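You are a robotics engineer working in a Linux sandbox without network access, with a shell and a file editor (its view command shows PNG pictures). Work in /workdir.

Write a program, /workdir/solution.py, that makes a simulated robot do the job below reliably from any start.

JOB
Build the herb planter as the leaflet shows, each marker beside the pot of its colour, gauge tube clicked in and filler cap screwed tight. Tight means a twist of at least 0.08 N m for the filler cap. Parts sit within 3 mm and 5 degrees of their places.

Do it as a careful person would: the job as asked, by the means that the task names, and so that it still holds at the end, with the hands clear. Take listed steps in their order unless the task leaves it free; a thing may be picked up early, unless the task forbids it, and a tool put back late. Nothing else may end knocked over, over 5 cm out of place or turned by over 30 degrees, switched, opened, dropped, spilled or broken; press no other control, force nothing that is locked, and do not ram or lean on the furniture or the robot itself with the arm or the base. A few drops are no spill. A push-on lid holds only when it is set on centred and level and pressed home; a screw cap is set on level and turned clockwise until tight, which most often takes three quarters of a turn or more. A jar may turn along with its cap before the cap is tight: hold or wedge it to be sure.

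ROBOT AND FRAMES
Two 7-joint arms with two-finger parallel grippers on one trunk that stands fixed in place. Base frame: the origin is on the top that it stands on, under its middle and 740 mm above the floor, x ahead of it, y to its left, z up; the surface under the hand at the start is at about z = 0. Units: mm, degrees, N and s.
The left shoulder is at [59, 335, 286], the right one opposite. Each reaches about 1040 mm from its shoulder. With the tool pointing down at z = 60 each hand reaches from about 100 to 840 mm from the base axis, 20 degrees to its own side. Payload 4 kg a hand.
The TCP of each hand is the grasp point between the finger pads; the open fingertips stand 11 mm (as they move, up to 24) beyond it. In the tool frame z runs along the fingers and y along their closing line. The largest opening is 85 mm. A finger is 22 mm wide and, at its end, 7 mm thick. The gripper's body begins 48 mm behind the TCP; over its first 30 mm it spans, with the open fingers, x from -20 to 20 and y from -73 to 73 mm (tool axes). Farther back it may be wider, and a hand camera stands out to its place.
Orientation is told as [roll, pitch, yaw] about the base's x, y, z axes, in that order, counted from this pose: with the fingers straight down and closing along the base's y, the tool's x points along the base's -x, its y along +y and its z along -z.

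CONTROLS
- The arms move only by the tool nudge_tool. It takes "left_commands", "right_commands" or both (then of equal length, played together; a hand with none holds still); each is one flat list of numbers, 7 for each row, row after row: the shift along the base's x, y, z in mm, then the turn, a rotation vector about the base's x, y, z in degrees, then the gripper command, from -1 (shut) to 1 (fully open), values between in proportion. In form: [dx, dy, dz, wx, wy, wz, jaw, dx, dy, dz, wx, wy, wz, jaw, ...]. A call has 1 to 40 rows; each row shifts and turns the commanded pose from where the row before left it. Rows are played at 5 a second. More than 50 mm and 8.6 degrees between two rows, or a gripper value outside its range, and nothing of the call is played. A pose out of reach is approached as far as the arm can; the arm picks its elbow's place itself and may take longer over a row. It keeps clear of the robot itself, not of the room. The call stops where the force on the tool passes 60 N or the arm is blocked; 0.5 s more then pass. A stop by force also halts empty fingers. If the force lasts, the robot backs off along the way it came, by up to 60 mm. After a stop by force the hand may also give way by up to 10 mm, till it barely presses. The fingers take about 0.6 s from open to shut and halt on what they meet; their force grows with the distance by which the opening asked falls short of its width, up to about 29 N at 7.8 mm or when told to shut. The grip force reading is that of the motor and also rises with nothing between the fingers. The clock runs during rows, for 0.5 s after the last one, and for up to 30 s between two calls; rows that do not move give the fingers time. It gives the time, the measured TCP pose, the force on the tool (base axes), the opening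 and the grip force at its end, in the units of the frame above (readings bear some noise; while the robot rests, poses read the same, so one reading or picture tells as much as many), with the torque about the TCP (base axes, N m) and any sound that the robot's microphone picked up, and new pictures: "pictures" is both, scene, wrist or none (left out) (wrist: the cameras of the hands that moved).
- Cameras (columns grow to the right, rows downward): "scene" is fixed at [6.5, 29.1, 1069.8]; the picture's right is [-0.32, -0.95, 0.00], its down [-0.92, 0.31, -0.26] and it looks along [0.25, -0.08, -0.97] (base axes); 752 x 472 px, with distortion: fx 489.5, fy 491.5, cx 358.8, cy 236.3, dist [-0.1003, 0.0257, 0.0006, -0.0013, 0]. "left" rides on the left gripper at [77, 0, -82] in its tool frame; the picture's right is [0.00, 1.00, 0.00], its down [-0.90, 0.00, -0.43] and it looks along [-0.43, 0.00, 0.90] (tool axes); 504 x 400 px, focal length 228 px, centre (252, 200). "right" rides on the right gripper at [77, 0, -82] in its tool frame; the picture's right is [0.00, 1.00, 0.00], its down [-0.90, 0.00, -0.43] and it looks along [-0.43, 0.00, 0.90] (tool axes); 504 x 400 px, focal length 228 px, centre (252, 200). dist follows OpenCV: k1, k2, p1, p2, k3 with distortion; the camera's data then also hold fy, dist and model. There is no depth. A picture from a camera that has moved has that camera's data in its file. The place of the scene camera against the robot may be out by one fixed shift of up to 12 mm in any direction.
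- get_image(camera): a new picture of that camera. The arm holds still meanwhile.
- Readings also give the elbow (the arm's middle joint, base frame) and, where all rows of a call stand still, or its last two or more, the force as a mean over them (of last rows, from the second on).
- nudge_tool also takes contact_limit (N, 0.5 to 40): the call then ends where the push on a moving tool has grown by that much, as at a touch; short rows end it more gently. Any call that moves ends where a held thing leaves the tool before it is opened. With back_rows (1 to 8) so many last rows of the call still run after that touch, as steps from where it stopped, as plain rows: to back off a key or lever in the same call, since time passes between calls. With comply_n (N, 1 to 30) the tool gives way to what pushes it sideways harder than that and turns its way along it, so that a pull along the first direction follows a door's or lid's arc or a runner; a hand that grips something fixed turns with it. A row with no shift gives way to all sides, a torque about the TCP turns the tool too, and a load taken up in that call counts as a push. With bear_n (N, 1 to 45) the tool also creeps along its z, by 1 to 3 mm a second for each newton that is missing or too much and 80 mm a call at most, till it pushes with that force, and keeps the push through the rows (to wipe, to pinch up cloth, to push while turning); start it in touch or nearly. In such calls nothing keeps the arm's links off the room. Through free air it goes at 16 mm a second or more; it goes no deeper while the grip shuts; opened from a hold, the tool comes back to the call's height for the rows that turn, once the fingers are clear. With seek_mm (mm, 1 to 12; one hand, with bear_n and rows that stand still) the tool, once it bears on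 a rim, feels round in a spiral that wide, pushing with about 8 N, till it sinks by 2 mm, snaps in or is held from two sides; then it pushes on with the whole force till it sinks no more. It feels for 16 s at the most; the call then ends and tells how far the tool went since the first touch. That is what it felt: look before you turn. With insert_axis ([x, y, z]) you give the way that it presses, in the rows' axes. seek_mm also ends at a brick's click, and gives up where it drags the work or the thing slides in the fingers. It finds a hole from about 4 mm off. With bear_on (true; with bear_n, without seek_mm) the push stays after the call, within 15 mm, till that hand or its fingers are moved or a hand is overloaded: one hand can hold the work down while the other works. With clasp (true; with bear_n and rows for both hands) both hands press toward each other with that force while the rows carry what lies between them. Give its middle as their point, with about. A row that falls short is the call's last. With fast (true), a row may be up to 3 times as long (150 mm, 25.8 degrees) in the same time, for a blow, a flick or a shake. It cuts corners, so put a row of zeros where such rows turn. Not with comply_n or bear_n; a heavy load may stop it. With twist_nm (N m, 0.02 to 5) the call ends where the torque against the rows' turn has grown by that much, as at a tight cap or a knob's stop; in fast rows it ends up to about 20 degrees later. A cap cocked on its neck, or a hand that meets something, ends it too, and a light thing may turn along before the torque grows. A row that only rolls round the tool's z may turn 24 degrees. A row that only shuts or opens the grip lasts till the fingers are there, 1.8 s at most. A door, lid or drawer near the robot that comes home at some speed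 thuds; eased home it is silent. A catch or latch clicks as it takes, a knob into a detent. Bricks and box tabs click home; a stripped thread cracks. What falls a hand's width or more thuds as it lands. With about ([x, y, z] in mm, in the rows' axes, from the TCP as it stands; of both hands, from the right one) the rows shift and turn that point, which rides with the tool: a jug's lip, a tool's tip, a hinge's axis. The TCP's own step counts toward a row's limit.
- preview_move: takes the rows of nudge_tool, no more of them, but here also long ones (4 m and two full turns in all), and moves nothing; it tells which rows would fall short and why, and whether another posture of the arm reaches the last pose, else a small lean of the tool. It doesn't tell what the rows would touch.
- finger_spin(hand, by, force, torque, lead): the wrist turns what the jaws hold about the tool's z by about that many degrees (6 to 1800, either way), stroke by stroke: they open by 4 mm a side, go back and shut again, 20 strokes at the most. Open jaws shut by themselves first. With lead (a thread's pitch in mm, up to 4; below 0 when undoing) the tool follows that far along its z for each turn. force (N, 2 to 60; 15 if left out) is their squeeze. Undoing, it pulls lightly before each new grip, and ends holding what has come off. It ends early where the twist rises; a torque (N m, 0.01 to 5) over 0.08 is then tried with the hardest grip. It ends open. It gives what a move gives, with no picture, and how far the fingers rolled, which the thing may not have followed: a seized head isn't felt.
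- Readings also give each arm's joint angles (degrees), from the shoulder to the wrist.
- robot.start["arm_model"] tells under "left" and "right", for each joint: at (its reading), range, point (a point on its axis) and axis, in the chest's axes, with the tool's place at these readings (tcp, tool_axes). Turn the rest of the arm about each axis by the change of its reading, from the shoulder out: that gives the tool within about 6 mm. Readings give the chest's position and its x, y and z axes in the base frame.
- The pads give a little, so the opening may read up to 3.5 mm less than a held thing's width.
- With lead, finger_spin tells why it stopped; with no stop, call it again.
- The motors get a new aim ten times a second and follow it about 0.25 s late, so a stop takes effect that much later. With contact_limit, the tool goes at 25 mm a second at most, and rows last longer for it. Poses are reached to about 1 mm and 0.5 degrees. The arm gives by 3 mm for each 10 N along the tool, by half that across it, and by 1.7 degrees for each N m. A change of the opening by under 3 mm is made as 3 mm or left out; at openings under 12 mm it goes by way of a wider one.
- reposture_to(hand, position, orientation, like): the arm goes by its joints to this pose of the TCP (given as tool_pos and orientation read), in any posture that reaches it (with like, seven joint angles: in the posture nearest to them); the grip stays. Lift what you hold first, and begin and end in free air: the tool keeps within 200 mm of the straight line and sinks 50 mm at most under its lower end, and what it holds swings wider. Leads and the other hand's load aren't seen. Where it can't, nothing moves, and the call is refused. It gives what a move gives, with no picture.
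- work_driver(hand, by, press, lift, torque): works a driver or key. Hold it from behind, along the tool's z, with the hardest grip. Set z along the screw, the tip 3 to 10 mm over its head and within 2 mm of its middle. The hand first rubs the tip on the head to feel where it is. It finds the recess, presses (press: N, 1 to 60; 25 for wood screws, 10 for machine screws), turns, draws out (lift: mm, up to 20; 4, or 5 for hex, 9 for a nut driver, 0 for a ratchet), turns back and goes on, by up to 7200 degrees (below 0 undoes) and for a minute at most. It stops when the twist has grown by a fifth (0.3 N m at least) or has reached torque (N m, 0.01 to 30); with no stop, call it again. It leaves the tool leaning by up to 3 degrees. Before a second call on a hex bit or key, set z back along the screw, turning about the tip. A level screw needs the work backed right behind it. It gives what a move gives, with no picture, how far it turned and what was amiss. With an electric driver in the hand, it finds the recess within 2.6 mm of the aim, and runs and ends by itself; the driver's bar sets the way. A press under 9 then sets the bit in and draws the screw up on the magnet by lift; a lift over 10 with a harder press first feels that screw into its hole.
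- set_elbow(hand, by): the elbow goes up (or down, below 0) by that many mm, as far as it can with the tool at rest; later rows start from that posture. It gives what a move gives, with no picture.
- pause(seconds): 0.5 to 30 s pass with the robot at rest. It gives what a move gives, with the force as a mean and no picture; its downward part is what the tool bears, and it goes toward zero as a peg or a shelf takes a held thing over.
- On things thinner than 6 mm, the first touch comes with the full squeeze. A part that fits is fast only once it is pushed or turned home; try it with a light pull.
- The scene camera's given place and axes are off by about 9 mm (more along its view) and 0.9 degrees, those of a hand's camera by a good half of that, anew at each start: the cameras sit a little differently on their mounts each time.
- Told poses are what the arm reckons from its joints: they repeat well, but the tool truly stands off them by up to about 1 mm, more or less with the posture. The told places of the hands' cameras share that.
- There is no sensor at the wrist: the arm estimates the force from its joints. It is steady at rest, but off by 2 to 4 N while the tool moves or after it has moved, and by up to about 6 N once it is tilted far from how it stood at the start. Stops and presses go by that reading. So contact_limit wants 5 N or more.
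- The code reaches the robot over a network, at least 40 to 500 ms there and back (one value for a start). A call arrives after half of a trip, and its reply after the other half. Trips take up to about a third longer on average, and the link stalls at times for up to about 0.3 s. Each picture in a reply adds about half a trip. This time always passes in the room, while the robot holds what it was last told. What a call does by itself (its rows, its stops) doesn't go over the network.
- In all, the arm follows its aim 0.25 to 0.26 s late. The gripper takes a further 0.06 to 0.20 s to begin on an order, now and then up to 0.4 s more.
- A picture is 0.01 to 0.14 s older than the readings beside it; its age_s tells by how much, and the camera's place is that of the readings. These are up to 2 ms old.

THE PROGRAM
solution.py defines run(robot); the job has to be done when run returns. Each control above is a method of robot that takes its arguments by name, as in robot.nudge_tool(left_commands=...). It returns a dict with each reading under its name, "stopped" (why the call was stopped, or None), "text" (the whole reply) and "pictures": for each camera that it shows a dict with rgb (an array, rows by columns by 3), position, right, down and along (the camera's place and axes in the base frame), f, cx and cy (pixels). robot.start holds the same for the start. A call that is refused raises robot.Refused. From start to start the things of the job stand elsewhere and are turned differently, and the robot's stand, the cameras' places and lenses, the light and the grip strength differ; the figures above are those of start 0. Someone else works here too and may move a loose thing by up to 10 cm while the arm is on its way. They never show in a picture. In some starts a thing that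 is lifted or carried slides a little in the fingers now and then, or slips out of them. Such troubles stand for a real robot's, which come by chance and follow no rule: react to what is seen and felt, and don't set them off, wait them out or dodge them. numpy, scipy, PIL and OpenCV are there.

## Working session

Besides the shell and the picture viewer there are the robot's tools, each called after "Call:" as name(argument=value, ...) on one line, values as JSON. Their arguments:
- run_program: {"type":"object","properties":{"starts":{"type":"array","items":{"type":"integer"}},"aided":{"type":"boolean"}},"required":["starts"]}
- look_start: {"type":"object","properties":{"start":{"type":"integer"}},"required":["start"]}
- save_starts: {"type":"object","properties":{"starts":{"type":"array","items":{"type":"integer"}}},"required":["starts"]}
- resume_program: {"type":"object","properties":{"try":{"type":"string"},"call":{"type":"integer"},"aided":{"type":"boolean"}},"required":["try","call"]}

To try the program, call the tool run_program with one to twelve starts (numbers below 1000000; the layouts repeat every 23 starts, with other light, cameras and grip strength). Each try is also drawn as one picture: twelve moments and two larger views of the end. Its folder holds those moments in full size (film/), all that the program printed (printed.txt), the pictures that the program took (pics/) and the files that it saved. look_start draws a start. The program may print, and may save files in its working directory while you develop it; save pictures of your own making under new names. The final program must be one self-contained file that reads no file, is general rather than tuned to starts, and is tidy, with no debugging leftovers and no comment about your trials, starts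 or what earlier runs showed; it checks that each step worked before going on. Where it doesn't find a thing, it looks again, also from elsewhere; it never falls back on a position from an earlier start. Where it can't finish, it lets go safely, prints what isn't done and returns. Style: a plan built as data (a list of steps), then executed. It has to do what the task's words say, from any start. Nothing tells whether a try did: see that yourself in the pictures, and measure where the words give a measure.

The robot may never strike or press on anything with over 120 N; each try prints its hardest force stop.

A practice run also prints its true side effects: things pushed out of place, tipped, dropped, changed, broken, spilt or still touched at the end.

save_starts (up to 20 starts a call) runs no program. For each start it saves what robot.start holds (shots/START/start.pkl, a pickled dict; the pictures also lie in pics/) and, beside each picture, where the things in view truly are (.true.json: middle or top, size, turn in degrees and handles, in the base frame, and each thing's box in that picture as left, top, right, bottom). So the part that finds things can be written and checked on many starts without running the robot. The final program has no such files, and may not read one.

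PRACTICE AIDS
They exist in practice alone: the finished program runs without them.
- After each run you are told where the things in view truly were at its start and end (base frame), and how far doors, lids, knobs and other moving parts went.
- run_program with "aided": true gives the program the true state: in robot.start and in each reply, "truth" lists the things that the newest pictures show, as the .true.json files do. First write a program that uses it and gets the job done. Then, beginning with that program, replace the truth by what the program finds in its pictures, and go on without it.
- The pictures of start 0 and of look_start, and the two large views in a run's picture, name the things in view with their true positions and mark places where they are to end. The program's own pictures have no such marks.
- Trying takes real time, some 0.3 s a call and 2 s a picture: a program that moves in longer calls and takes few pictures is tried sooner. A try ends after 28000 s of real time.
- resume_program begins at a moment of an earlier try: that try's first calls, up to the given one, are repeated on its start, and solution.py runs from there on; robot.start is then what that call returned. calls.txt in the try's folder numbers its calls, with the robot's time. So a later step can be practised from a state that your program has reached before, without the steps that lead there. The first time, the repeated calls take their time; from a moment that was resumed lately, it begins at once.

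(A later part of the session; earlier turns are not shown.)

```bash
cd /workdir && cat src/10_geom.py src/20_parts.py
```

```text
import copy
import functools
import itertools
import operator
from dataclasses import dataclass

import cv2
import numpy as np
from scipy import ndimage
from scipy.spatial.transform import Rotation

# ---------------------------------------------------------------- frames

UP = np.array([0.0, 0.0, 1.0])
TOOL_DOWN = np.diag([-1.0, 1.0, -1.0])
RATING = operator.itemgetter(0)         # of a tuple that begins with a score or a cost


def vec(*values):
    return np.array(values, float)


def unit(v):
    return v / np.maximum(np.linalg.norm(v, axis=-1, keepdims=True), 1e-9)


def wrap(angle, period=360.0):
    return (angle + period / 2) % period - period / 2


def heading(v):
    return float(np.degrees(np.arctan2(v[1], v[0])))


def angle_between(a, b):
    return float(np.degrees(np.arccos(np.clip(unit(a) @ unit(b), -1, 1))))


def turn(rotvec):
    """Rotation matrix of a rotation vector in degrees."""
    return cv2.Rodrigues(np.radians(np.asarray(rotvec, float)))[0]


def rotvec_of(matrix):
    return Rotation.from_matrix(matrix).as_rotvec(degrees=True)


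class Pose:
    """A rigid placement: rotation matrix R and position p."""

    def __init__(self, R=None, p=(0, 0, 0)):
        self.R = np.eye(3) if R is None else np.asarray(R, float)
        self.p = np.asarray(p, float)

    def __matmul__(self, other):
        return Pose(self.R @ other.R, self.R @ other.p + self.p)

    def __call__(self, points):
        return np.asarray(points, float) @ self.R.T + self.p

    def inv(self):
        return Pose(self.R.T, -self.R.T @ self.p)

    def shifted(self, shift):
        return Pose(self.R, self.p + shift)

    def raised(self, dz):
        return self.shifted(UP * dz)

    def spun(self, angle):
        """Turned about the upright through its own place."""
        return Pose(turn(UP * angle) @ self.R, self.p)

    @property
    def yaw(self):
        return heading(self.R[:, 0])

    @property
    def tilt(self):
        return angle_between(self.R[:, 2], UP)


def likeness(a, b):
    """3 where two poses are turned alike, less the more they differ."""
    return np.trace(a.R @ b.R.T)


def upright(x, y, z=0.0, yaw=0.0):
    return Pose(turn([0, 0, yaw]), (x, y, z))


def tool_pose(p, yaw, pitch=0.0):
    """Fingers down, leaned about their closing line by pitch, then turned by yaw."""
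    return Pose(turn([0, 0, yaw]) @ turn([0, pitch, 0]) @ TOOL_DOWN, p)


# ---------------------------------------------------------------- shapes

class Shape:
    """A part as upright cones and boxes, with the edges that a camera can see of it."""

    def __init__(self, step=3.0):
        self.step = step
        self.cones, self.boxes, self.flanks = [], [], []
        self.points, self.tangents = np.zeros((0, 3)), np.zeros((0, 3))

    def _add(self, points, tangents):
        self.points = np.vstack([self.points, points])
        self.tangents = np.vstack([self.tangents, tangents])
        return self

    def ring(self, r, z, at=(0, 0), count=None):
        count = count or int(np.clip(2 * np.pi * r / self.step, 16, 48))
        a = np.arange(count) * 2 * np.pi / count
        c, s = np.cos(a), np.sin(a)
        return self._add(np.c_[at[0] + r * c, at[1] + r * s, z + 0 * a], np.c_[-s, c, 0 * a])

    def line(self, a, b, count=None):
        a, b = vec(*a), vec(*b)
        count = count or int(np.clip(np.linalg.norm(b - a) / self.step, 2, 36))
        t = (np.arange(count)[:, None] + 1.0) / (count + 1)
        return self._add(a + t * (b - a), np.tile(unit(b - a), (count, 1)))

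    def rectangle(self, hx, hy, z, at=(0, 0), corner=0.0):
        x, y = at
        for s in (-1, 1):
            self.line((x - hx + corner, y + s * hy, z), (x + hx - corner, y + s * hy, z))
            self.line((x + s * hx, y - hy + corner, z), (x + s * hx, y + hy - corner, z))
        return self

    def cone(self, z0, z1, r0, r1=None, at=(0, 0), rings=(True, True), solid=True, edges=True):
        r1 = r0 if r1 is None else r1
        self.flanks.append((*at, z0, z1, r0, r1, int(np.clip(round((z1 - z0) / self.step), 1, 16)) * edges))
        if solid:
            self.cones.append((*at, z0, z1, min(r0, r1)))
        for wanted, r, z in zip(rings, (r0, r1), (z0, z1)):
            if wanted:
                self.ring(r, z, at)
        return self

    def box(self, z0, z1, hx, hy, at=(0, 0), edges=True):
        x, y = at
        self.boxes.append((x - hx, y - hy, z0, x + hx, y + hy, z1))
        if edges:
            self.rectangle(hx, hy, z0, at).rectangle(hx, hy, z1, at)
            for sx in (-hx, hx):
                for sy in (-hy, hy):
                    self.line((x + sx, y + sy, z0), (x + sx, y + sy, z1))
        return self

    def join(self, other, offset):
        """Take in another shape, shifted by offset."""
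        x, y, z = offset
        self.flanks += [(a + x, b + y, z0 + z, z1 + z, *rest) for a, b, z0, z1, *rest in other.flanks]
        self.cones += [(a + x, b + y, z0 + z, z1 + z, r) for a, b, z0, z1, r in other.cones]
        self.boxes += [tuple(np.add(box, (x, y, z, x, y, z))) for box in other.boxes]
        return self._add(other.points + offset, other.tangents)

    def lumps(self):
        """Points round each of the shape's cones and boxes."""
        a = np.arange(16) * np.pi / 8
        cones = [np.vstack([np.c_[x + r * np.cos(a), y + r * np.sin(a), z + 0 * a] for z, r in ((z0, r0), (z1, r1))])
                 for x, y, z0, z1, r0, r1, _ in self.flanks]
        return cones + [np.array(list(itertools.product(*zip(box[:3], box[3:])))) for box in self.boxes]

    def outline(self, eye):
        """Edge points and their directions as seen from eye, all in the part's frame."""
        flanks = np.reshape(self.flanks, (-1, 7))
        counts = flanks[:, 6].astype(int)
        x, y, z0, z1, r0, r1, count = np.repeat(flanks, counts, axis=0).T
        share = (np.arange(len(x)) - np.repeat(np.cumsum(counts) - counts, counts) + 0.5) / count
        slope, z, r = (r1 - r0) / (z1 - z0), z0 + share * (z1 - z0), r0 + share * (r1 - r0)
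        half = np.arccos(np.clip((r0 + slope * (eye[2] - z0)) / np.maximum(np.hypot(eye[0] - x, eye[1] - y), 1e-6), -1, 1))
        points, tangents = [self.points], [self.tangents]
        for a in np.arctan2(eye[1] - y, eye[0] - x) + np.outer((-1, 1), half):
            points.append(np.column_stack([x + r * np.cos(a), y + r * np.sin(a), z]))
            tangents.append(unit(np.column_stack([slope * np.cos(a), slope * np.sin(a), np.ones_like(a)])))
        return np.vstack(points), np.vstack(tangents)

    def hides(self, points, eye, skin=0.25):
        """Which points the solids hide from eye, all in the part's frame."""
        ray = eye - points
        ray = np.where(np.abs(ray) < 1e-6, 1e-6, ray)
        boxes = np.reshape(self.boxes, (-1, 1, 6))
        a, b = (boxes[..., :3] + skin - points) / ray, (boxes[..., 3:] - skin - points) / ray
        hidden = (np.maximum(np.minimum(a, b).max(2), 0) < np.minimum(np.maximum(a, b).min(2), 1)).any(0)
        flat = (ray[:, :2] ** 2).sum(1)
        for x, y, z0, z1, r in self.cones:
            off = points[:, :2] - (x, y)
            mid = -(off * ray[:, :2]).sum(1) / flat
            reach = np.sqrt(np.maximum(mid ** 2 - ((off ** 2).sum(1) - (r - skin) ** 2) / flat, 0))
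            a, b = (z0 + skin - points[:, 2]) / ray[:, 2], (z1 - skin - points[:, 2]) / ray[:, 2]
            hidden |= (np.maximum(np.maximum(np.minimum(a, b), mid - reach), 0)
                       < np.minimum(np.minimum(np.maximum(a, b), mid + reach), 1))
        return hidden


# ---------------------------------------------------------------- the planter, as the leaflet shows it

POT_HOLES = {"green": (-70, 40), "purple": (10, 40), "yellow": (-70, -40), "orange": (10, -40)}
MARKER_HOLES = {"green": (-34, 73), "purple": (46, 73), "yellow": (-34, -73), "orange": (46, -73)}
GAUGE_HOLE, FILLER_NECK = (78, 45), (78, -40)
TANK_FLOOR, SOCKET_TOP, TANK_RIM, DECK_LIP, DECK_TOP = 4.0, 16.0, 60.0, 7.0, 12.0


def tank_shape():
    shape = Shape(6).rectangle(115, 88, TANK_RIM, corner=8).rectangle(112.4, 85.4, TANK_RIM, corner=8)
    shape.rectangle(115, 88, 0, corner=8).box(0, TANK_FLOOR, 112, 85, edges=False)
    for side in (-1, 1):
        shape.box(0, TANK_RIM, 1.3, 88, (side * 113.7, 0), False).box(0, TANK_RIM, 115, 1.3, (0, side * 86.7), False)
    shape.step = 3
    for at, bore in [(at, 6.55) for at in POT_HOLES.values()] + [(GAUGE_HOLE, 10.0)]:
        shape.cone(TANK_FLOOR, SOCKET_TOP, bore + 2.9, at=at).ring(bore, SOCKET_TOP, at)
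    return shape


def deck_shape():
    shape = Shape(5).rectangle(115, 88, DECK_TOP, corner=8).box(0, DECK_TOP, 115, 88, edges=False)
    for at in POT_HOLES.values():
        shape.ring(24.7, DECK_TOP, at)
    for at in MARKER_HOLES.values():
        shape.ring(3.4, DECK_TOP, at, 10)
    shape.ring(11.3, DECK_TOP, GAUGE_HOLE).cone(DECK_TOP, 22, 14.8, at=FILLER_NECK, rings=(False, True))
    return shape.ring(12.1, 22, FILLER_NECK).box(DECK_TOP, 32, 45, 6, edges=False)


def leaflet_shape():
    shape = Shape(10)
    for a, b in (((0, -212, 0), (0, 212, 0)), ((0, -212, 298), (0, 212, 298)),
                 ((0, -212, 0), (0, -212, 298)), ((0, 212, 0), (0, 212, 298))):
        shape.line(a, b)
    for z0, z1 in itertools.pairwise([*range(0, 40, 4), *range(40, 301, 10)]):
        shape.box(z0, z1, 4, 214, (4, 0), False)
    return shape


def circle(r, z, count=8):
    a = np.arange(count) * 2 * np.pi / count
    return np.c_[r * np.cos(a), r * np.sin(a), z + 0 * a]


def on_axis(*heights):
    return np.outer(heights, UP)


def patch(xs, ys, z):
    return vec(*[(x, y, z) for x in xs for y in ys])


@dataclass
class Grip:
    """A way for the fingers to take a part."""
    width: float
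    at: float                                   # how far down a standing part the fingertips go; the place along a lying one
    leans: tuple = (0, 12, -12, 25, -25)        # of the tool over a standing part, about the line that the fingers close along
    offsets: tuple = (0,)                       # sideways
    across: int = None                          # the part's axis that the fingers close along, where it is not round
    depth: float = 8.0                          # how far the fingertips go past the axis of a lying part
    cost: float = 0


@dataclass(eq=False)
class Kind:
    """What is known of a sort of part. Its frame has its origin under its foot and z up along it."""
    name: str
    shape: Shape
    core: float                 # height of the point by which it is looked for
    spots: np.ndarray           # points that show its colour
    sure: float                 # score from which it counts as seen
    plain: float                # share of its edges that a close look at it shows at least
    step: float                 # mm between the places tried in a search
    period: float = 0           # turn about z after which it looks the same; 0 if round
    grips: tuple = ()
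    lying: tuple = ()           # tilt and roll of each way that it may lie on a flat top
    lying_grips: tuple = ()
    askew: float = 0            # degrees by which it may stand askew
    slender: bool = False       # whether it may also come to rest propped at any angle

    @property
    def pivot(self):
        return UP * self.core

    def hull(self):
        return np.vstack(self.shape.lumps())

    def skin(self):
        """Points all over the part."""
        rings = [circle(r, z, 16) + (x, y, 0) for x, y, z0, z1, r0, r1, _ in self.shape.flanks
                 for r, z in np.linspace((r0, z0), (r1, z1), int((z1 - z0) / 3) + 2)]
        return np.vstack(rings + [self.shape.points])

    def resting(self, yaw, tilt=0.0, roll=0.0):
        return self.grounded(turn([0, 0, yaw]) @ turn([tilt, 0, 0]) @ turn([0, 0, roll]))

    def grounded(self, R):
        """The pose, turned by R, in which the part touches the table with its core over the origin."""
        return Pose(R, -(R @ self.pivot) * (1, 1, 0) - UP * (self.hull @ R[2]).min() * (R[2, 2] < 0.99))


LEAFLET = leaflet_shape()
TABLE = Shape(25).rectangle(405, 600, 0)
STAND = Shape().cone(0, 100, 52).box(60, 125, 98, 28, (-8, 0)).cone(0, 260, 50, at=(60, 330)).cone(0, 260, 50, at=(60, -330))

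TANK = Kind("tank", tank_shape(), 60, patch((-100, -50, 0, 50, 100), (-74, 0, 74), 60), 0.35, 0.42, 6, 360)
DECK = Kind("deck", deck_shape(), 12, patch((-105, -30, 50, 105), (-78, -8, 8, 78), 12), 0.3, 0.45, 6, 360,
            grips=(Grip(12, 16, (0, 10, -10, 20, -20, 30, -30)),))
FLOAT_RACK = Kind("float rack", Shape(6).box(0, 14, 125, 24.7), 14, patch(range(-112, 113, 32), (-17, 17), 14), 0.3, 0.3, 5, 180)
MARKER_RACK = Kind("marker rack", Shape(6).box(0, 19, 111, 15.7), 19, patch(range(-98, 99, 28), (-9, 9), 19), 0.3, 0.3, 5, 180)
WICK = Kind("wick", Shape(2.5).cone(1, 44.5, 6), 30, on_axis(25, 33, 39, 44), 0.3, 0.36, 2,
            grips=(Grip(12, 26, (0, 12, -12, 25, -25, 35, -35, 45, -45)),),
            lying=((90, 0),), lying_grips=(Grip(12, 33), Grip(12, 12, cost=1), Grip(44, 23, across=2, cost=2)))
FLOAT = Kind("float", Shape(2.5).cone(0, 19, 9).cone(19, 25, 9, 3, rings=(False, False)).cone(25, 79.6, 2.8, rings=(False, True)),
             58, on_axis(30, 40, 50, 60, 70, 77), 0.3, 0.42, 2, grips=(Grip(5.6, 60),), slender=True,
             lying=((90, 0), (96, 0)), lying_grips=(Grip(5.6, 62), Grip(5.6, 44, cost=0.2), Grip(18, 12, cost=0.3)))
CAP = Kind("filler cap", Shape(3).cone(0, 15.3, 20.3), 8, circle(13, 12), 0.35, 0.41, 3,
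           grips=(Grip(40.6, 4.5, (0,)), Grip(40.6, 4.5, (12, -12), cost=3)))
TUBE = Kind("gauge tube", Shape(2.5).cone(0, 6.5, 9.4, 10.5, rings=(True, False)).cone(6.5, 10.2, 14.7)
            .cone(10.2, 56, 10.3, rings=(False, False)).cone(56, 64.4, 10.6), 33, on_axis(4, 9, 20, 33, 45, 60), 0.45, 0.3, 2.5,
            grips=(Grip(21, 44),), lying=((94.5, 0), (180, 0)),
            lying_grips=(Grip(20.4, 40), Grip(20.4, 28, cost=1), Grip(64.4, 32, across=2, cost=2)))
POT = Kind("pot", Shape(4).cone(0, 28.4, 19.7, 25).ring(7, 0).cone(28.4, 46.2, 28.5).ring(25.2, 46.2)
           .cone(46.2, 71, 12.3, rings=(False, False), solid=False, edges=False), 30, circle(27, 45, 12), 0.35, 0.48, 3,
           grips=(Grip(57, 34, (0, 12, -12, 24, -24, 34, -34)),),
           lying=((72.5, 0), (89, 0), (123, 0), (180, 0)),
           lying_grips=(Grip(57, 38), Grip(45, 2, cost=2), Grip(46.2, 23.1, across=2, depth=-14.3, cost=3)))
DOME = Kind("dome", Shape(3).cone(0, 38, 24.2).cone(38, 44.5, 24.2, 15.5, rings=(False, False), edges=False).cone(44.5, 57, 6.8),
            25, np.vstack([circle(14, 20, 6), on_axis(50, 56)]), 0.3, 0.29, 2.5, grips=(Grip(13.6, 46),),
            lying=((90, 0), (131, 0)), lying_grips=(Grip(48.4, 24), Grip(13.6, 60, cost=0.5)))
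MARKER = Kind("marker", Shape(2).cone(0, 15, 2.8, rings=(True, False)).cone(15, 17.5, 5.5)
              .cone(17.5, 37.4, 2.8, rings=(False, False)).box(37.4, 54.4, 14.8, 2.4), 46,
              np.vstack([vec((-11, 0, 42), (11, 0, 42), (-11, 0, 51), (11, 0, 51)), on_axis(5, 16, 28, 46)]), 0.3, 0.42, 2, 180,
              grips=(Grip(4.8, 40, (0, 10, -10), (0, 4, -4)), Grip(4.8, 44, (0, 9, -9, 18, -18, 28, -28), (0, 4, -4), cost=0.5),
                     Grip(29.6, 39, offsets=(0, 5, -5), across=0, cost=1)),
              lying=((72, 90), (94.6, 0), (180, 0)), askew=3, slender=True,
              lying_grips=(Grip(4.8, 47, across=1), Grip(29.6, 46, across=0), Grip(5.6, 28, cost=0.7), Grip(5.6, 3, cost=1),
                           Grip(11, 16, cost=2), Grip(54.4, 27, across=2, cost=2)))
```

```bash
cd /workdir && cat src/30_arm.py src/35_hand.py src/45_search.py
```

```text
# ---------------------------------------------------------------- arms

UPPER_ARM, FOREARM, WRIST_TO_TCP = 420.8, 314.4, 309.5
FULL_OPENING = 85.0
MOUNT = Pose(turn([0, -25.5, 0]) @ turn([0, 0, 90]), (77, 0, -82))
OVERLOOKING = vec(0, 0, 0, 55, 0, 105, 0)
PARKED = vec(0, -15, 0, 70, 0, 80, 0)
STRETCHED = vec(0, 20, 0, 85, 0, 75, 0)


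class Trouble(Exception):
    """A step went wrong in a way that another attempt may mend."""


class Lost(Trouble):
    """A thing is not where it was last seen."""

    def __init__(self, thing, around, words=None):
        super().__init__(words or f"the {thing} was not found")
        self.thing, self.around = thing, around


class Missed(Lost):
    """The fingers have not got hold of a thing, and may have moved it."""

    def __init__(self, thing, words):
        super().__init__(thing, thing.pose.p, words)


class Hemmed(Trouble):
    """A part lies so that no grasp gets it on its way."""


def camera_pose(picture):
    u, _, vt = np.linalg.svd(np.array([picture["right"], picture["down"], picture["along"]], float).T)
    return Pose(u @ vt, picture["position"])


def cramp(q):
    """How near the elbow's and the wrist's joints are to their ends: 0 well within them, 1 at them."""
    return max(0, (q[3] - 132) / 10, (abs(q[4]) - 55) / 50, (q[5] - 92) / 20, (32 - q[5]) / 20, (abs(q[6]) - 128) / 37)


class Arm:
    """Moves one arm and keeps track of its commanded pose. Joint angles are signed as on the right arm."""

    def __init__(self, robot, name):
        self.robot, self.name = robot, name
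        self.side = 1 if name == "left" else -1
        self.signs = vec(-self.side, 1, -self.side, 1, -self.side, 1, -self.side)
        self.shoulder = vec(60, 330 * self.side, 285.7)
        self.reply = robot.start
        self.opening = FULL_OPENING
        self.aim = self.told()
        self.refuge = None      # the last pose at which the hand was known to be clear of everything
        self.mount, self.calibrated, self.tint = MOUNT, False, None

    def read(self, what):
        return np.array(self.reply[f"{self.name}_{what}"], float)

    @property
    def width(self):
        return float(self.read("gripper_width"))

    @property
    def joints(self):
        return self.read("joint angles") * self.signs

    def told(self):
        picture = (self.reply.get("pictures") or {}).get(self.name)
        if picture is not None:
            return camera_pose(picture) @ MOUNT.inv()
        spin = Rotation.from_euler("xyz", self.read("orientation"), degrees=True).as_matrix()
        return Pose(spin @ TOOL_DOWN, self.read("tool_pos"))

    def forward(self, q):
        """Elbow, wrist and tool pose at these joint angles."""
        upper = turn([0, 0, q[0]]) @ turn([0, q[1], 0])
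        fore = upper @ turn([0, 0, -q[2]]) @ turn([0, q[3], 0])
        hand = fore @ turn([0, 0, -q[4]]) @ turn([0, q[5], 0]) @ turn([0, 0, 180 - q[6]])
        elbow = self.shoulder + UPPER_ARM * upper[:, 2]
        wrist = elbow + FOREARM * fore[:, 2]
        return elbow, wrist, Pose(hand, wrist + WRIST_TO_TCP * hand[:, 2])

    def inverse(self, tool, swivel=0.0):
        """Joint angles with the elbow up, and their strain: 0 in easy postures, 1 at the joints' ends."""
        out = tool.p - WRIST_TO_TCP * tool.R[:, 2] - self.shoulder
        span, flat = np.linalg.norm(out), np.hypot(*out[:2])
        bend = np.degrees(np.arccos(np.clip((span ** 2 - UPPER_ARM ** 2 - FOREARM ** 2) / (2 * UPPER_ARM * FOREARM), -1, 1)))
        fore = turn([0, 0, -swivel]) @ turn([0, bend, 0])
        x, y, z = UPPER_ARM * UP + FOREARM * fore[:, 2]
        ahead = np.sqrt(max(flat ** 2 - y ** 2, 0))
        q = vec(heading(out) - heading((ahead, y)), heading((out[2], ahead)) - heading((z, x)), swivel, bend, 0, 0, 0)
        M = (turn([0, 0, q[0]]) @ turn([0, q[1], 0]) @ fore).T @ tool.R
        q[4:] = -heading(M[:, 2]), angle_between(M[:, 2], UP), wrap(180 - heading((-M[2, 0], M[2, 1])))
        strain = max(cramp(q), (span - 665) / 50, (abs(q[0]) - 120) / 40, (-self.side * q[0] - 85) / 15, (150 - ahead) / 40,
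                     abs(swivel) / 60)
        if abs(q[6]) > 150 and not swivel and q[1] > 20:        # the elbow swings aside to spare the last joint
            eased = [self.inverse(tool, 1.5 * (limit - q[6] % 360)) for limit in (150, 210)]
            return min((q, strain), *eased, key=lambda posture: posture[1])
        return q, strain

    def play(self, poses, hold=1, picture=False, **options):
        """Send the tool through the poses, one a row; gives the reason if it was stopped."""
        poses = list(poses) + [poses[-1] if poses else self.aim] * hold
        jaw = float(np.clip(2 * self.opening / FULL_OPENING - 1, -1, 1))
        for first in range(0, len(poses), 40):
            rows = []
            for pose in poses[first:first + 40]:
                rows += [*(pose.p - self.aim.p), *rotvec_of(pose.R @ self.aim.R.T), jaw]
                self.aim = pose
            if picture and first + 40 >= len(poses):
                options["pictures"] = "wrist"
            self.reply = self.robot.nudge_tool(**{f"{self.name}_commands": [float(x) for x in rows]}, **options)
            if self.reply["stopped"] or "bear_n" in options:
                self.aim = self.told()
                return self.reply["stopped"]
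        return None

    def path(self, targets, step=25.0):
        """Poses along straight ways through the targets, with a still one at each corner."""
        poses, last = [], self.aim
        for target in targets:
            spin, shift = rotvec_of(target.R @ last.R.T), target.p - last.p
            count = int(max(1, np.ceil(np.linalg.norm(shift) / step), np.ceil(np.linalg.norm(spin) / 8)))
            poses += poses[-1:] + [Pose(turn(spin * t) @ last.R, last.p + t * shift) for t in np.arange(1, count + 1) / count]
            last = target
        return poses

    def arrived(self, target):
        if self.reply["stopped"]:
            self.aim = self.told()
            raise Trouble(f"the {self.name} arm was stopped: {self.reply['stopped']}")
        told = self.told()
        if np.linalg.norm(told.p - target.p) > 6 or np.linalg.norm(rotvec_of(told.R @ target.R.T)) > 3:
            self.aim = told
            log("   short", target.p, six(target, told), self.joints, self.inverse(target))  #dbg
            raise Trouble(f"the {self.name} arm fell short")
        self.aim = target

    def move(self, *targets, step=25.0, picture=False):
        """Go straight from target to target through free air."""
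        self.play(self.path(targets, step), 2 if picture else 1, picture)
        self.arrived(targets[-1])

    def feel(self, target, force, step=3.0):
        """Go straight toward target until something pushes back; gives how far above it the tool has stayed."""
        self.play(self.path([target], step), contact_limit=force)
        return self.told().p[2] - target.p[2]

    def swing(self, target):
        """Go by the joints through free air, into the posture with the elbow up."""
        orientation = Rotation.from_matrix(target.R @ TOOL_DOWN).as_euler("xyz", degrees=True)
        self.reply = self.robot.reposture_to(hand=self.name, position=target.p.tolist(), orientation=orientation.tolist(),
                                             like=(self.inverse(target)[0] * self.signs).tolist())
        self.arrived(target)

    def relax(self):
        """Press no more: the commanded height follows the tool's."""
        self.play([self.aim.raised(self.told().p[2] - self.aim.p[2])], hold=0)

    def grip(self, opening):
        self.opening = float(np.clip(opening, 0, FULL_OPENING))
        self.play([], hold=2)
        return self.width

    def picture(self):
        if self.name not in (self.reply.get("pictures") or {}):
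            self.reply = {**self.reply, **self.robot.get_image(camera=self.name)}
        return self.reply["pictures"][self.name]


# ---------------------------------------------------------------- hand

def fingertip(opening):
    """How far the fingertips stand beyond the TCP."""
    return 11 + 54 * (np.sqrt(1 - ((opening / 2 - 5.1) / 57.15) ** 2) - 0.756)


def hand_pieces(opening):
    """The gripper as frustums along the tool's z; each end is (z, x from, x to, y from, y to)."""
    tip, half, knuckle = fingertip(opening), opening / 2, 66 + opening / 12
    finger = [((tip, -11, 11, half, half + 7), (tip - 7, -11, 11, half, half + 7)),
              ((tip - 7, -11, 11, half, half + 12), (tip - 42, -13, 13, half, half + 15)),
              ((tip - 42, -18, 18, max(half - 4, 1), half + 24), (tip - 55, -18, 18, max(half - 8, 1), half + 34)),
              ((tip - 55, -18, 18, max(half - 8, 1), half + 34), (-72, -20, 20, 5, knuckle)),
              ((-72, -20, 20, 0, knuckle), (-95, -20, 20, 0, 60))]
    mirrored = [tuple((z, x0, x1, -y1, -y0) for z, x0, x1, y0, y1 in ends) for ends in finger]
    return finger + mirrored + [((-70, -32, 32, -40, 40), (-160, -40, 40, -42, 42))]


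CAMERA_BODY = ((-72, 35, 98, -48, 48), (-135, 35, 112, -48, 48))


@functools.lru_cache(None)
def hand_points(opening):
    """Points all over the gripper and its camera, in the tool's frame."""
    points = []
    for ends in hand_pieces(opening) + [CAMERA_BODY]:
        step = 7 if ends[0][0] > -30 else 14
        for z, x0, x1, y0, y1 in np.linspace(*ends, int((ends[0][0] - ends[1][0]) / step / 1.5) + 2):
            xs, ys = np.meshgrid(np.linspace(x0, x1, int((x1 - x0) / step) + 2), np.linspace(y0, y1, int((y1 - y0) / step) + 2))
            points.append(np.c_[xs.ravel(), ys.ravel(), np.full(xs.size, z)])
    return np.vstack(points)


# ---------------------------------------------------------------- looking for parts

def colour_scores(colour, points, shifts, views):
    """How well the pictures show a colour at the points, for each of the shifts."""
    total, count = np.zeros(len(shifts)), np.zeros(len(shifts))
    for view in views:
        camera = view.camera
        where = view.lookup(camera.inv()(points), shifts @ camera.R)
        shown = view.clear.take(where)
        total += (view.colour_map(colour).take(where) * shown).mean(1)
        count += shown.mean(1)
    return total / (count + 0.1)


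def edge_share(shape, pose, views, blockers=()):
    """The share of a shape's edges that the pictures show."""
    found = total = 0.0
    for view in views:
        _, _, gaps, weights = edge_terms(shape, pose, view, 2, blockers)
        found += (weights * np.exp(-(gaps / 1.5) ** 2)).sum()
        total += len(gaps)
    return found / (total + 12)


def judge(kind, colour, pose, views, blockers=()):
    """How surely a part is at this pose, from 0 to 1."""
    spots, tints = pose(kind.spots), []
    for view in views:
        shown = spots[view.shows(spots) & ~hidden(spots, view, blockers)]
        tints += list(view.colour_map(colour).take(view.lookup(view.camera.inv()(shown))[0]))
    return edge_share(kind.shape, pose, views, blockers) * float(ramp(sum(tints) / (len(tints) + 0.1 * len(spots)), 0.1, 0.7))


def explained(kind, colour, pose, views):
    """The share of its colour round a part that the part at this pose accounts for."""
    total, rest = 1.0, 0.0
    for view in views if colour in HUES else ():
        local = view.camera.inv()(pose(kind.pivot))
        (u0, v0), (u1, v1) = np.int32(np.clip(view.pixels(local + vec((-60, -60, 0), (60, 60, 0))), 0, 1000))
        tint = view.colour_map(colour)[v0:v1, u0:u1]
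        total += (tint * view.clear[v0:v1, u0:u1]).sum()
        rest += (tint * view.without([(kind.shape, pose)]).clear[v0:v1, u0:u1]).sum()
    return 1 - rest / total


def turned_poses(kind, tilt, roll=0.0, sparse=1.0):
    """Resting poses with this tilt, turn by turn about the upright."""
    reach = np.linalg.norm(kind.hull - kind.pivot, axis=1)
    stride = sparse * min(np.degrees(1.5 * kind.step / np.median(reach[reach > np.median(reach) - 1e-6])), 15)
    yaws = np.arange(0, 360 if 0 < tilt < 180 else max(kind.period, 1), stride)
    return [kind.resting(yaw, tilt, roll) for yaw in yaws]


def propped_poses(kind):
    """Poses turned every way, each with its core at the origin."""
    poses = [pose for tilt in range(15, 180, 15) for roll in np.arange(0, max(kind.period, 1), 30)
             for pose in turned_poses(kind, tilt, roll, 1.5 / np.sin(np.radians(tilt)))]
    return [Pose(pose.R, -pose.R @ kind.pivot) for pose in poses]


def candidates(kind, colour, views, poses, places, count, least=0.35):
    """The poses, shifted to the places, that the pictures' colours and edges bear out best."""
    telling = poses[0](kind.spots if len(poses) == 1 else kind.pivot[None])
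    near = np.vstack([part[colour_scores(colour, telling, part, views) > least]
                      for part in np.array_split(places, len(places) // 8000 + 1)])
    rough, picked = [], []
    for pose in poses:
        tints = colour_scores(colour, pose(kind.spots), near, views)
        best = np.argsort(-tints)[:min((tints > least).sum(), 12000 // len(poses))]
        if len(best):
            scores = edge_scores(kind.shape, pose, near[best], views, kind.step) * np.sqrt(tints[best])
            rough += [(scores[i], pose.shifted(near[best[i]])) for i in np.argsort(-scores)[:40 * count]]
    for _, pose in sorted(rough, key=RATING, reverse=True):
        if len(picked) < 3 + 3 * count and not any(
                np.linalg.norm(pose(kind.pivot) - other(kind.pivot)) < 5 * kind.step and likeness(pose, other) > 2.7 for other in picked):
            picked.append(pose)
    return picked


def fitted(kind, colour, pose, views, blockers, free=False):
    """A candidate fitted to the pictures, as it rests or free to turn any way, with its score."""
    lies, results = pose.tilt > 1, []
    spread = (4, 4, 4, 6, 6, 6) if free else (4, 4, 2, 0, 0, 8 if kind.period or lies else 0)
    for along in (0, -6, 6) if lies and not free else (0,):
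        own = refine(kind.shape, pose.shifted(along * pose.R[:, 2] * (1, 1, 0)), views, spread, (4,) * 3 * free + (4, 3, 2, 1.5),
                     blockers, pivot=kind.pivot)[0]
        results.append((judge(kind, colour, own, views, blockers), own))
    return max(results, key=RATING)


def distinct(kind, sightings):
    """The best sighting at each place, best first."""
    kept = []
    for score, pose in sorted(sightings, key=RATING, reverse=True):
        if all(np.linalg.norm(pose(kind.pivot) - other(kind.pivot)) > 7 * kind.step for _, other in kept):
            kept.append((score, pose))
    return kept
```

```bash
cd /workdir && cat src/40_sight.py src/50_room.py src/55_table.py
```

```text
# ---------------------------------------------------------------- pictures

EDGE_BINS = 8
TABLE_TINT = vec(0.19, 0.02)
# hue in the plane of warmth and greenness, its leeway, and the saturation from which it begins and is full
HUES = {"green": (85, 25, 0.1, 0.2), "purple": (-105, 20, 0.1, 0.2), "yellow": (18, 6.5, 0.3, 0.5),
        "orange": (-3, 6, 0.4, 0.55), "red": (-17, 7, 0.28, 0.5), "blue": (180, 25, 0.25, 0.45),
        "wood": (4, 9, 0.26, 0.33)}


def sample(image, uv):
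    grid = uv.reshape(-1, uv.shape[-2], 2).astype(np.float32)
    return cv2.remap(image, grid, None, cv2.INTER_LINEAR, borderMode=cv2.BORDER_CONSTANT).reshape(*uv.shape[:-1], -1)


def disc(radius):
    return cv2.getStructuringElement(cv2.MORPH_ELLIPSE, (2 * radius + 1,) * 2)


def ramp(x, low, high):
    return np.clip((x - low) / (high - low), 0, 1)


class View:
    """One picture of a hand's camera, with its edges and colours."""

    def __init__(self, arm, picture):
        self.arm, self.opening = arm, arm.width
        self.tool = camera_pose(picture) @ MOUNT.inv()
        self.focal, self.centre = picture["f"], vec(picture["cx"] - 0.5, picture["cy"] - 0.5)
        self.rgb = np.asarray(picture["rgb"])  #dbg
        rgb = np.asarray(picture["rgb"], np.float32)
        red, green, blue = cv2.split(np.log(cv2.GaussianBlur(rgb, (0, 0), 0.8) + 6))
        self.chroma = np.dstack([red - blue, green - (red + blue) / 2])     # warmth and greenness

        red, green, blue = cv2.split(cv2.GaussianBlur(rgb / np.float32([1.18, 1.03, 0.84]), (0, 0), 0.7))
        light = (red + green + blue) / 3
        planes = np.dstack([light, red - blue, 1.3 * green - 0.65 * (red + blue)])
        self.gx, self.gy = cv2.Sobel(planes, cv2.CV_32F, 1, 0) / 8, cv2.Sobel(planes, cv2.CV_32F, 0, 1) / 8
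        xx, yy, xy = (self.gx ** 2).sum(2), (self.gy ** 2).sum(2), (self.gx * self.gy).sum(2)
        level = cv2.GaussianBlur(light, (0, 0), 3) + 40
        self.faint = level * max(0.012, 1.6 * float(np.median((np.sqrt(xx + yy) / level)[:220])))
        power = np.hypot(xx - yy, 2 * xy) + 1e-6
        sure = 255 * power / (power + 2 * self.faint ** 2)
        self.edges = [np.uint8(sure * ramp(((xx - yy) * np.cos(a) + 2 * xy * np.sin(a)) / power, 0.5, 0.9))
                      for a in np.float32(np.arange(EDGE_BINS) * 2 * np.pi / EDGE_BINS)]
        self.cache, self.narrowed = {}, None

    @property
    def camera(self):
        return self.tool @ self.arm.mount

    def pixels(self, local):
        return local[..., :2] / np.maximum(local[..., 2:], 1) * self.focal + self.centre

    def project(self, points):
        return self.pixels(self.camera.inv()(points))

    def cached(self, key, make):
        if key not in self.cache:
            self.cache[key] = make()
        return self.cache[key]

    @property
    def clear(self):
        """1 where the picture is not covered by the hand's own fingers."""
        def make():
            mask = np.zeros(self.faint.shape, np.uint8)
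            for ends in hand_pieces(self.opening):
                corners = [(x, y, max(z, -100)) for z, x0, x1, y0, y1 in ends for x in (x0, x1) for y in (y0, y1)]
                uv = np.clip(self.pixels(self.arm.mount.inv()(corners)), -3000, 3000)
                cv2.fillConvexPoly(mask, cv2.convexHull(np.int32(uv)), 1)
            mask = 1 - cv2.dilate(mask, np.ones((7, 7) if self.arm.calibrated else (45, 45), np.uint8))
            mask[:3] = mask[-36:] = mask[:, :3] = mask[:, -3:] = 0
            return mask
        return self.cached(("clear", self.arm.calibrated), make) if self.narrowed is None else self.narrowed

    def lookup(self, local, shifts=np.zeros((1, 3))):
        """Pixel numbers of points in the camera's frame, a row for each shift; those outside land on the border."""
        x, y, z = (np.float32(shifts[:, i, None]) + np.float32(local[:, i]) for i in range(3))
        scale = np.float32(self.focal) / np.maximum(z, 1)
        (height, width), (cx, cy) = self.faint.shape, np.float32(self.centre + 0.5)
        return np.int32(np.clip(y * scale + cy, 0, height - 1)) * width + np.int32(np.clip(x * scale + cx, 0, width - 1))

    def is_clear(self, local):
        return self.clear.take(self.lookup(local)[0]) > 0

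    def shows(self, points):
        return self.is_clear(self.camera.inv()(points))

    def edge_maps(self, slack):
        """For each direction, how surely an edge runs within slack pixels."""
        return self.cached(slack, lambda: np.array([cv2.dilate(plane, disc(slack)) for plane in self.edges]))

    def colour_map(self, colour):
        """How well each pixel fits a colour, from 0 to 1; the table's own colour sets the white."""
        def make():
            warm, green = cv2.split(self.chroma - (self.arm.tint - TABLE_TINT).astype(np.float32))
            if colour == "pale":
                return (1 - ramp(warm, 0.09, 0.17)) * ramp(warm, -0.3, -0.2) * (1 - ramp(np.abs(green), 0.06, 0.12))
            if colour == "felt":
                around = cv2.medianBlur(np.uint8(np.clip(128 + 400 * warm, 0, 255)), 41) / np.float32(400) - 0.32
                return (ramp(around - warm, 0.03, 0.09) * (1 - ramp(np.abs(warm), 0.17, 0.25))
                        * (1 - ramp(np.abs(green - 0.15 * warm), 0.05, 0.1)))
            hue, near, weak, strong = HUES[colour]
            off = np.abs(wrap(np.degrees(np.arctan2(green, warm)) - hue))
            fit = ramp(np.hypot(warm, green), weak, strong) * (1 - ramp(off, near, 2 * near))
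            if colour in POT_HOLES:     # lettering and glare leave gaps in a marker's plate
                fit = np.maximum(fit, 0.8 * cv2.morphologyEx(fit, cv2.MORPH_CLOSE, disc(7)))
            return fit
        return self.cached(colour, make)

    def without(self, placed_shapes):
        """The same view with whatever these shapes cover left out."""
        mask = self.clear.copy()
        for shape, pose in placed_shapes:
            for lump in shape.lumps():
                local = self.camera.inv()(pose(lump))
                if local[:, 2].min() > 20:
                    hull = cv2.convexHull(np.int32(np.clip(self.pixels(local), -3000, 3000)))
                    cv2.fillConvexPoly(mask, hull, 0)
                    cv2.polylines(mask, [hull], True, 0, 3)
        view = copy.copy(self)
        view.narrowed = mask
        return view

    def nearest_edges(self, uv, normals, radius):
        """For each pixel, the way along its normal to the likeliest edge, and how sure that edge is."""
        steps = np.arange(-radius - 1, radius + 1.01, 0.5)
        probes = uv[:, None] + steps[None, :, None] * normals[:, None]
        gx, gy = sample(self.gx, probes), sample(self.gy, probes)
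        nx, ny = normals[:, None, :1], normals[:, None, 1:]
        across, along = np.linalg.norm(gx * nx + gy * ny, axis=2), np.linalg.norm(gx * ny - gy * nx, axis=2)
        strength = np.maximum(across - along, 0)[:, 1:-1] / (sample(self.faint, uv[None])[0] + 1e-3)
        sure = strength ** 2 / (strength ** 2 + 1) * ((across[:, 1:-1] >= across[:, :-2]) & (across[:, 1:-1] > across[:, 2:]))
        best = (sure * (1 + 0.1 * np.minimum(strength, 5)) * np.exp(-(steps[1:-1] / radius) ** 2)).argmax(1)
        rows = np.arange(len(uv))
        a, b, c = across[rows, best], across[rows, best + 1], across[rows, best + 2]
        return steps[best + 1] + 0.25 * np.clip((a - c) / np.minimum(a - 2 * b + c, -1e-6), -1, 1), sure[rows, best]


# ---------------------------------------------------------------- fitting shapes to pictures

def hidden(points, view, blockers):
    """Which points are behind one of the blockers."""
    behind = np.zeros(len(points), bool)
    for shape, pose in blockers:
        behind |= shape.hides(pose.inv()(points), pose.inv()(view.camera.p), skin=-1.0)
    return behind


def seen_outline(shape, pose, view, blockers=()):
    """The edge points of a shape that the camera faces, in the camera's frame, and their normals in the picture."""
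    camera = view.camera
    eye = pose.inv()(camera.p)
    points, tangents = shape.outline(eye)
    keep = ~shape.hides(points, eye) & ~hidden(pose(points), view, blockers)
    local = camera.inv() @ pose
    points, tangents = local(points[keep]), tangents[keep] @ local.R.T
    run = unit(tangents[:, :2] - points[:, :2] * tangents[:, 2:] / np.maximum(points[:, 2:], 1))
    return points, np.c_[-run[:, 1], run[:, 0]]


def edge_terms(shape, pose, view, radius, blockers):
    """Pixel gaps between a shape's edges and the picture's, their weights, and how they change with the points."""
    points, normals = seen_outline(shape, pose, view, blockers)
    keep = view.is_clear(points)
    points, normals = points[keep], normals[keep]
    if not len(points):
        return points, points, np.zeros(0), np.zeros(0)
    gaps, weights = view.nearest_edges(view.pixels(points), normals, radius)
    slopes = view.focal / points[:, 2:] * np.c_[normals, -(normals * points[:, :2]).sum(1) / points[:, 2]]
    return points, slopes, gaps, weights


def robust_step(slopes, gaps, weights, radius, offset, spread):
    """The change of the unknowns that closes the gaps best, given how far they already are from their prior."""
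    step = np.zeros(len(spread))
    for _ in range(5):
        weighted = slopes * (weights / (1 + ((gaps - slopes @ step) / (0.4 * radius)) ** 2) ** 2)[:, None]
        step = np.linalg.solve(slopes.T @ weighted + np.diag(spread ** -2.0), weighted.T @ gaps - offset / spread ** 2)
    return step


def nudged(pose, change, pivot, axes):
    """A pose turned about its own point pivot and shifted; change is in mm and degrees along axes."""
    spin = turn(axes @ change[3:])
    return Pose(spin @ pose.R, pose(pivot) + axes @ change[:3] - spin @ pose.R @ pivot)


def refine(shape, pose, views, spread, radii=(5, 3, 2, 1.5, 1.5), blockers=(), axes=np.eye(3), pivot=np.zeros(3)):
    """Fit a shape's pose to the pictures' edges. Gives the pose and the share of its edges that were found."""
    spread, offset, support = np.maximum(vec(*spread), 1e-3), np.zeros(6), 0.0
    for radius in radii:
        rows, gaps, weights = [], [], []
        for view in views:
            points, slopes, gap, weight = edge_terms(shape, pose, view, radius, blockers)
            camera = view.camera
            slopes = slopes @ camera.R.T
            rows.append(np.c_[slopes @ axes, np.radians(np.cross(camera(points) - pose(pivot), slopes)) @ axes])
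            gaps.append(gap)
            weights.append(weight)
        rows, gaps, weights = np.vstack(rows), np.concatenate(gaps), np.concatenate(weights)
        step = robust_step(rows, gaps, weights, radius, offset, spread)
        pose, offset = nudged(pose, step, pivot, axes), offset + step
        support = float((weights * np.exp(-((gaps - rows @ step) / 1.3) ** 2)).sum() / (len(gaps) + 8))
    return pose, support


def edge_scores(shape, pose, shifts, views, step):
    """How well the pictures' edges bear out a shape at each of the shifts from pose, which lie step mm apart."""
    total, count = np.zeros(len(shifts)), np.zeros(len(shifts))
    tiles = np.floor(shifts[:, :2] / 100) @ (1, 1000)
    for tile in np.unique(tiles):
        inside = np.nonzero(tiles == tile)[0]
        middle = shifts[inside].mean(0)
        for view in views:
            points, normals = seen_outline(shape, pose.shifted(middle), view)
            thin = slice(None, None, len(points) // 90 + 1)
            points, normals = points[thin], normals[thin]
            depth = np.median(points[:, 2])
            if depth < 40:
                continue
            bins = np.rint(np.arctan2(normals[:, 1], normals[:, 0]) * EDGE_BINS / np.pi).astype(int) % EDGE_BINS
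            where = view.lookup(points, (shifts[inside] - middle) @ view.camera.R)
            shown = view.clear.take(where)
            slack = int(min(0.55 * step * view.focal / depth, 5))
            total[inside] += (view.edge_maps(slack).take(where + bins * view.faint.size) * shown).sum(1) / (255 * len(points))
            count[inside] += shown.mean(1)
    return total / (count + 0.25)


def grid(x0, x1, y0, y1, step):
    xs, ys = np.meshgrid(np.arange(x0, x1 + 1e-6, step), np.arange(y0, y1 + 1e-6, step))
    return np.c_[xs.ravel(), ys.ravel(), np.zeros(xs.size)]


# ---------------------------------------------------------------- where the cameras truly sit

def seat_roughly(arm, kind, pose, views):
    """Shift the camera on its hand until the pictures agree on where a large thing stands; gives that pose."""
    shifts = np.vstack([grid(-21, 21, -21, 21, 3) + UP * z for z in range(-15, 16, 5)])
    rows, gaps, weights, turns = [], [], [], []
    for view in views:
        if view.shows(pose(kind.spots)).mean() > 0.5:
            start = pose.shifted(shifts[edge_scores(kind.shape, pose, shifts, [view], 4).argmax()])
            own, support = refine(kind.shape, start, [view], (4, 4, 4, 0, 0, 2))
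            rows.append(np.c_[-view.camera.R, np.eye(3)[:, :2]])
            gaps.append(own.p - pose.p * (1, 1, 0))
            weights += [support ** 2] * 3
            turns.append(wrap(own.yaw - pose.yaw))
    if len(rows) < 2:
        raise Trouble(f"the {arm.name} camera has not seen enough of the {kind.name}")
    step = robust_step(np.vstack(rows), np.concatenate(gaps), np.array(weights), 20, np.zeros(5), np.full(5, 10.0))
    arm.mount, arm.calibrated = arm.mount.shifted(arm.mount.R @ step[:3]), True
    return upright(*pose.p[:2] + step[3:], 0, pose.yaw + np.median(turns))


def seat_finely(arm, placed_shapes, views, radii):
    """Fit the camera's seat on its hand together with shapes that stand on the table; gives their poses."""
    shapes, poses = map(list, zip(*placed_shapes))
    spread = vec(4, 4, 4, 0.7, 0.7, 0.7, *[4, 4, 2] * len(shapes))
    offset = np.zeros(len(spread))
    for radius in radii:
        rows, gaps, weights = [], [], []
        for view, (i, shape) in itertools.product(views, enumerate(shapes)):
            others = [placed for k, placed in enumerate(placed_shapes) if k != i]
            points, slopes, gap, weight = edge_terms(shape, poses[i], view, radius, others)
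            outer = slopes @ view.camera.R.T
            row = np.zeros((len(gap), len(spread)))
            row[:, :6] = -np.c_[slopes, np.radians(np.cross(points, slopes))]
            row[:, 6 + 3 * i:9 + 3 * i] = np.c_[outer[:, :2], np.radians(np.cross(view.camera(points) - poses[i].p, outer)[:, 2])]
            rows.append(row)
            gaps.append(gap)
            weights.append(weight)
        step = robust_step(np.vstack(rows), np.concatenate(gaps), np.concatenate(weights), radius, offset, spread)
        offset += step
        arm.mount = arm.mount @ Pose(turn(step[3:6]), step[:3])
        poses = [upright(*pose.p[:2] + change[:2], 0, pose.yaw + change[2]) for pose, change in zip(poses, step[6:].reshape(-1, 3))]
    return poses


# ---------------------------------------------------------------- the room and ways through it

CELL, MAP_CORNER, MAP_CELLS = 2.0, vec(-400, -1200), (750, 1200)
WALL, ARMS_APART = 3000.0, 110.0
RISES = (0, 20, 40, 60, 80, 110, 150, 210, 280)
DETOURS = ((), (0.5,), (0, 1))      # at which shares of a swing the arm passes its stretched posture


class Relief:
    """How high things stand over each spot of the table."""

    def __init__(self, table, placed_shapes, least=0.0):
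        self.heights = np.full(MAP_CELLS, least, np.float32)
        self.grown = {}
        for lump in Shape().cone(0, 400, 52, at=(60, 330)).cone(0, 400, 52, at=(60, -330)).box(0, WALL, 190, 40, (-210, 0)).lumps():
            self.add(lump)
        self.heights[:, :self.cells(table(vec(0, -600, 0)))[1]] = WALL
        self.heights[:self.cells(vec(-200, 0))[0]] = WALL
        self.heights[self.cells(table(vec(420, 0, 0)))[0]:] = np.maximum(self.heights[-1], 230)
        for shape, pose in placed_shapes:
            for lump in shape.lumps():
                self.add(pose(lump))

    @staticmethod
    def cells(points):
        index = np.clip(np.rint((points[..., :2] - MAP_CORNER) / CELL), 0, np.subtract(MAP_CELLS, 1)).astype(int)
        return index[..., 0], index[..., 1]

    def add(self, lump):
        rows, columns = self.cells(lump)
        patch = self.heights[rows.min():rows.max() + 1, columns.min():columns.max() + 1]
        inside = np.zeros(patch.shape, np.uint8)
        cv2.fillConvexPoly(inside, cv2.convexHull(np.int32(np.c_[columns - columns.min(), rows - rows.min()])), 1)
        np.maximum(patch, inside * np.float32(lump[:, 2].max()), out=patch)

    def headroom(self, points, margin):
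        """How far each point is above all that stands within margin of it; a margin below 0 trims the things instead."""
        if margin not in self.grown:
            grow, reach = cv2.dilate if margin > 0 else cv2.erode, int(round(abs(margin) / CELL))
            square = round(0.36 * reach)
            grown = grow(self.heights, np.ones((2 * square + 1,) * 2, np.uint8))
            self.grown[margin] = grow(grown, cv2.getStructuringElement(cv2.MORPH_CROSS, (3, 3)), iterations=reach - square)
        return points[..., 2] - self.grown[margin][self.cells(points)]


def bones(arm, joints):
    """Points along the arm from the shoulder to the fingers; it is about 50 mm thick round them."""
    elbow, wrist, tool = arm.forward(joints)
    chain = [arm.shoulder, elbow, wrist, tool(vec(0, 0, -120))]
    t = np.linspace(0, 1, 9)[:, None]
    hand = tool([[70, 0, -100], [0, 30, -60], [0, -30, -60], [0, 0, -20]])
    return np.vstack([a + t * (b - a) for a, b in zip(chain, chain[1:])] + [hand])


class Mover:
    """Takes the hands from place to place, clear of the things on the table and of each other."""

    def __init__(self, robot):
        self.robot = robot
        self.arms = [Arm(robot, name) for name in ("right", "left")]

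    def other(self, arm):
        return self.arms[arm is self.arms[0]]

    def leeway(self, arm, joints, relief, other_joints=PARKED):
        """How much nearer the arm might come to the other one; below 0 where it meets that or anything else.

        The more cramped its posture is, the farther the arm may swivel its elbow of its own accord.
        """
        own = bones(arm, joints)
        elbow, wrist = own[8] - arm.shoulder, own[17] - arm.shoulder
        swivelled = [arm.shoulder + turn(unit(wrist) * way * (10 + 50 * min(cramp(joints), 1))) @ elbow for way in (-1, 1)]
        if relief.headroom(own[12:27], 52).min() < 52 or relief.headroom(np.vstack([own[4:12], swivelled]), 70).min() < -400:
            return -1.0
        return np.linalg.norm(own[:, None] - bones(self.other(arm), other_joints), axis=2).min() - ARMS_APART

    def is_free(self, arm, joints, relief, load=()):
        tool = arm.forward(joints)[2]
        points = np.vstack([hand_points(round(arm.width))[::3], *load])
        return relief.headroom(tool(points), 14).min() > 15 and self.leeway(arm, joints, relief, self.other(arm).joints) > 0

    def way_is_free(self, arm, postures, relief, load):
        for start, end in zip(postures, postures[1:]):
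            steps = np.linspace(start, end, int(np.abs((end - start) * vec(1, 1, 1, 1, .5, .7, .3)).max() / 2) + 3)
            if not all(self.is_free(arm, joints, relief, load) for joints in steps[1:]):
                return False
        return True

    def swing(self, arm, target, depth=0):
        """Go by the joints; a way that the robot refuses is taken in halves, and at last in straight pieces."""
        try:
            arm.swing(target)
        except self.robot.Refused:
            log("   refused", arm.joints, arm.inverse(target), target.p)  #dbg
            if depth == 2:
                return arm.move(target)
            self.swing(arm, arm.forward((arm.joints + arm.inverse(target)[0]) / 2)[2], depth + 1)
            self.swing(arm, target, depth + 1)

    def find_way(self, arm, target, relief, load):
        """The poses of a free way to target: one over the hand, any on a detour, and one over target."""
        for shares, (up, down) in itertools.product(DETOURS, sorted(itertools.product(RISES, repeat=2), key=sum)):
            start, end = arm.aim.raised(up), target.raised(down)
            (first, first_strain), (last, strain) = arm.inverse(start) if up else (arm.joints, 0), arm.inverse(end)
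            detour = [STRETCHED + (first + share * (last - first)) * vec(1, 0, 0, 0, 0, 0, 1) for share in shares]
            if (max(first_strain, strain) < 1.3 and self.is_free(arm, first, relief, load) and self.is_free(arm, last, relief, load)
                    and self.way_is_free(arm, [first, *detour, last], relief, load)):
                return start, [arm.forward(joints)[2] for joints in detour], end
        return None

    def travel(self, arm, target, relief, load=()):
        """Go up as far as needed, across, and down to target. load holds points of what the hand carries."""
        way = self.find_way(arm, target, relief, load)
        if not way and arm.refuge:
            log("   back to refuge", arm.aim.p, arm.refuge.p)  #dbg
            refuge, arm.refuge = arm.refuge, None
            arm.move(refuge)
            way = self.find_way(arm, target, relief, load)
        if not way:
            raise Trouble(f"the {arm.name} arm has no free way")
        start, detour, end = way
        rises, sinks = start.p[2] > arm.aim.p[2], end.p[2] > target.p[2]
        if not detour and np.linalg.norm((target.p - start.p)[:2]) < 160 and likeness(target, start) > 2.9:
            arm.refuge = end
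            return arm.move(*[start] * int(rises), *[end] * int(sinks), target, picture=True)
        if rises:
            arm.move(start)
        for pose in detour + [end]:
            self.swing(arm, pose)
        arm.refuge = end
        if sinks:
            arm.move(target, picture=True)

    def viewpoint(self, arm, spot, distance, relief, dislike, slant):
        """The easiest pose from which the hand's camera looks down on spot at about this slant, if there is one."""
        options = []
        for yaw, pitch in itertools.product(range(0, 360, 15), (10, -5, 25, -20, 40)):
            R = tool_pose((0, 0, 0), yaw, pitch).R
            pose = Pose(R, spot - R @ (distance * turn([0, -10, 0])[:, 2] + arm.mount.p))
            joints, strain = arm.inverse(pose)
            if strain < 0.9:
                cost = 2 * strain + abs(abs(pitch - 10) - slant) / 25 + np.abs(joints - arm.joints).max() / 300 + dislike(yaw)
                options.append((cost, pose, joints))
        for _, pose, joints in sorted(options, key=lambda option: option[0]):
            if relief.headroom(pose(hand_points(85)), 28).min() > 22 and self.leeway(arm, joints, relief) > 25:
                return pose
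        return None


def find_furniture(views):
    """The table and the leaflet that stands on it, from pictures that overlook them."""
    shifts = grid(300, 360, -400, 400, 8)
    table = Pose(p=shifts[edge_scores(TABLE, Pose(), shifts, views, 16).argmax()])
    table, _ = refine(TABLE, table, views, (20, 20, 0, 0, 0, 0))
    shifts = grid(100, 300, -200, 200, 8) + table.p
    leaning = [Pose(turn([0, 0, yaw]) @ turn([0, 30, 0])) for yaw in range(-8, 9, 2)]
    scores = np.array([edge_scores(LEAFLET, pose, shifts, views, 12) for pose in leaning])
    which, where = np.unravel_index(scores.argmax(), scores.shape)
    leaflet, _ = refine(LEAFLET, leaning[which].shifted(shifts[where]), views, (20, 20, 0, 0, 0, 3))
    return table, leaflet
```

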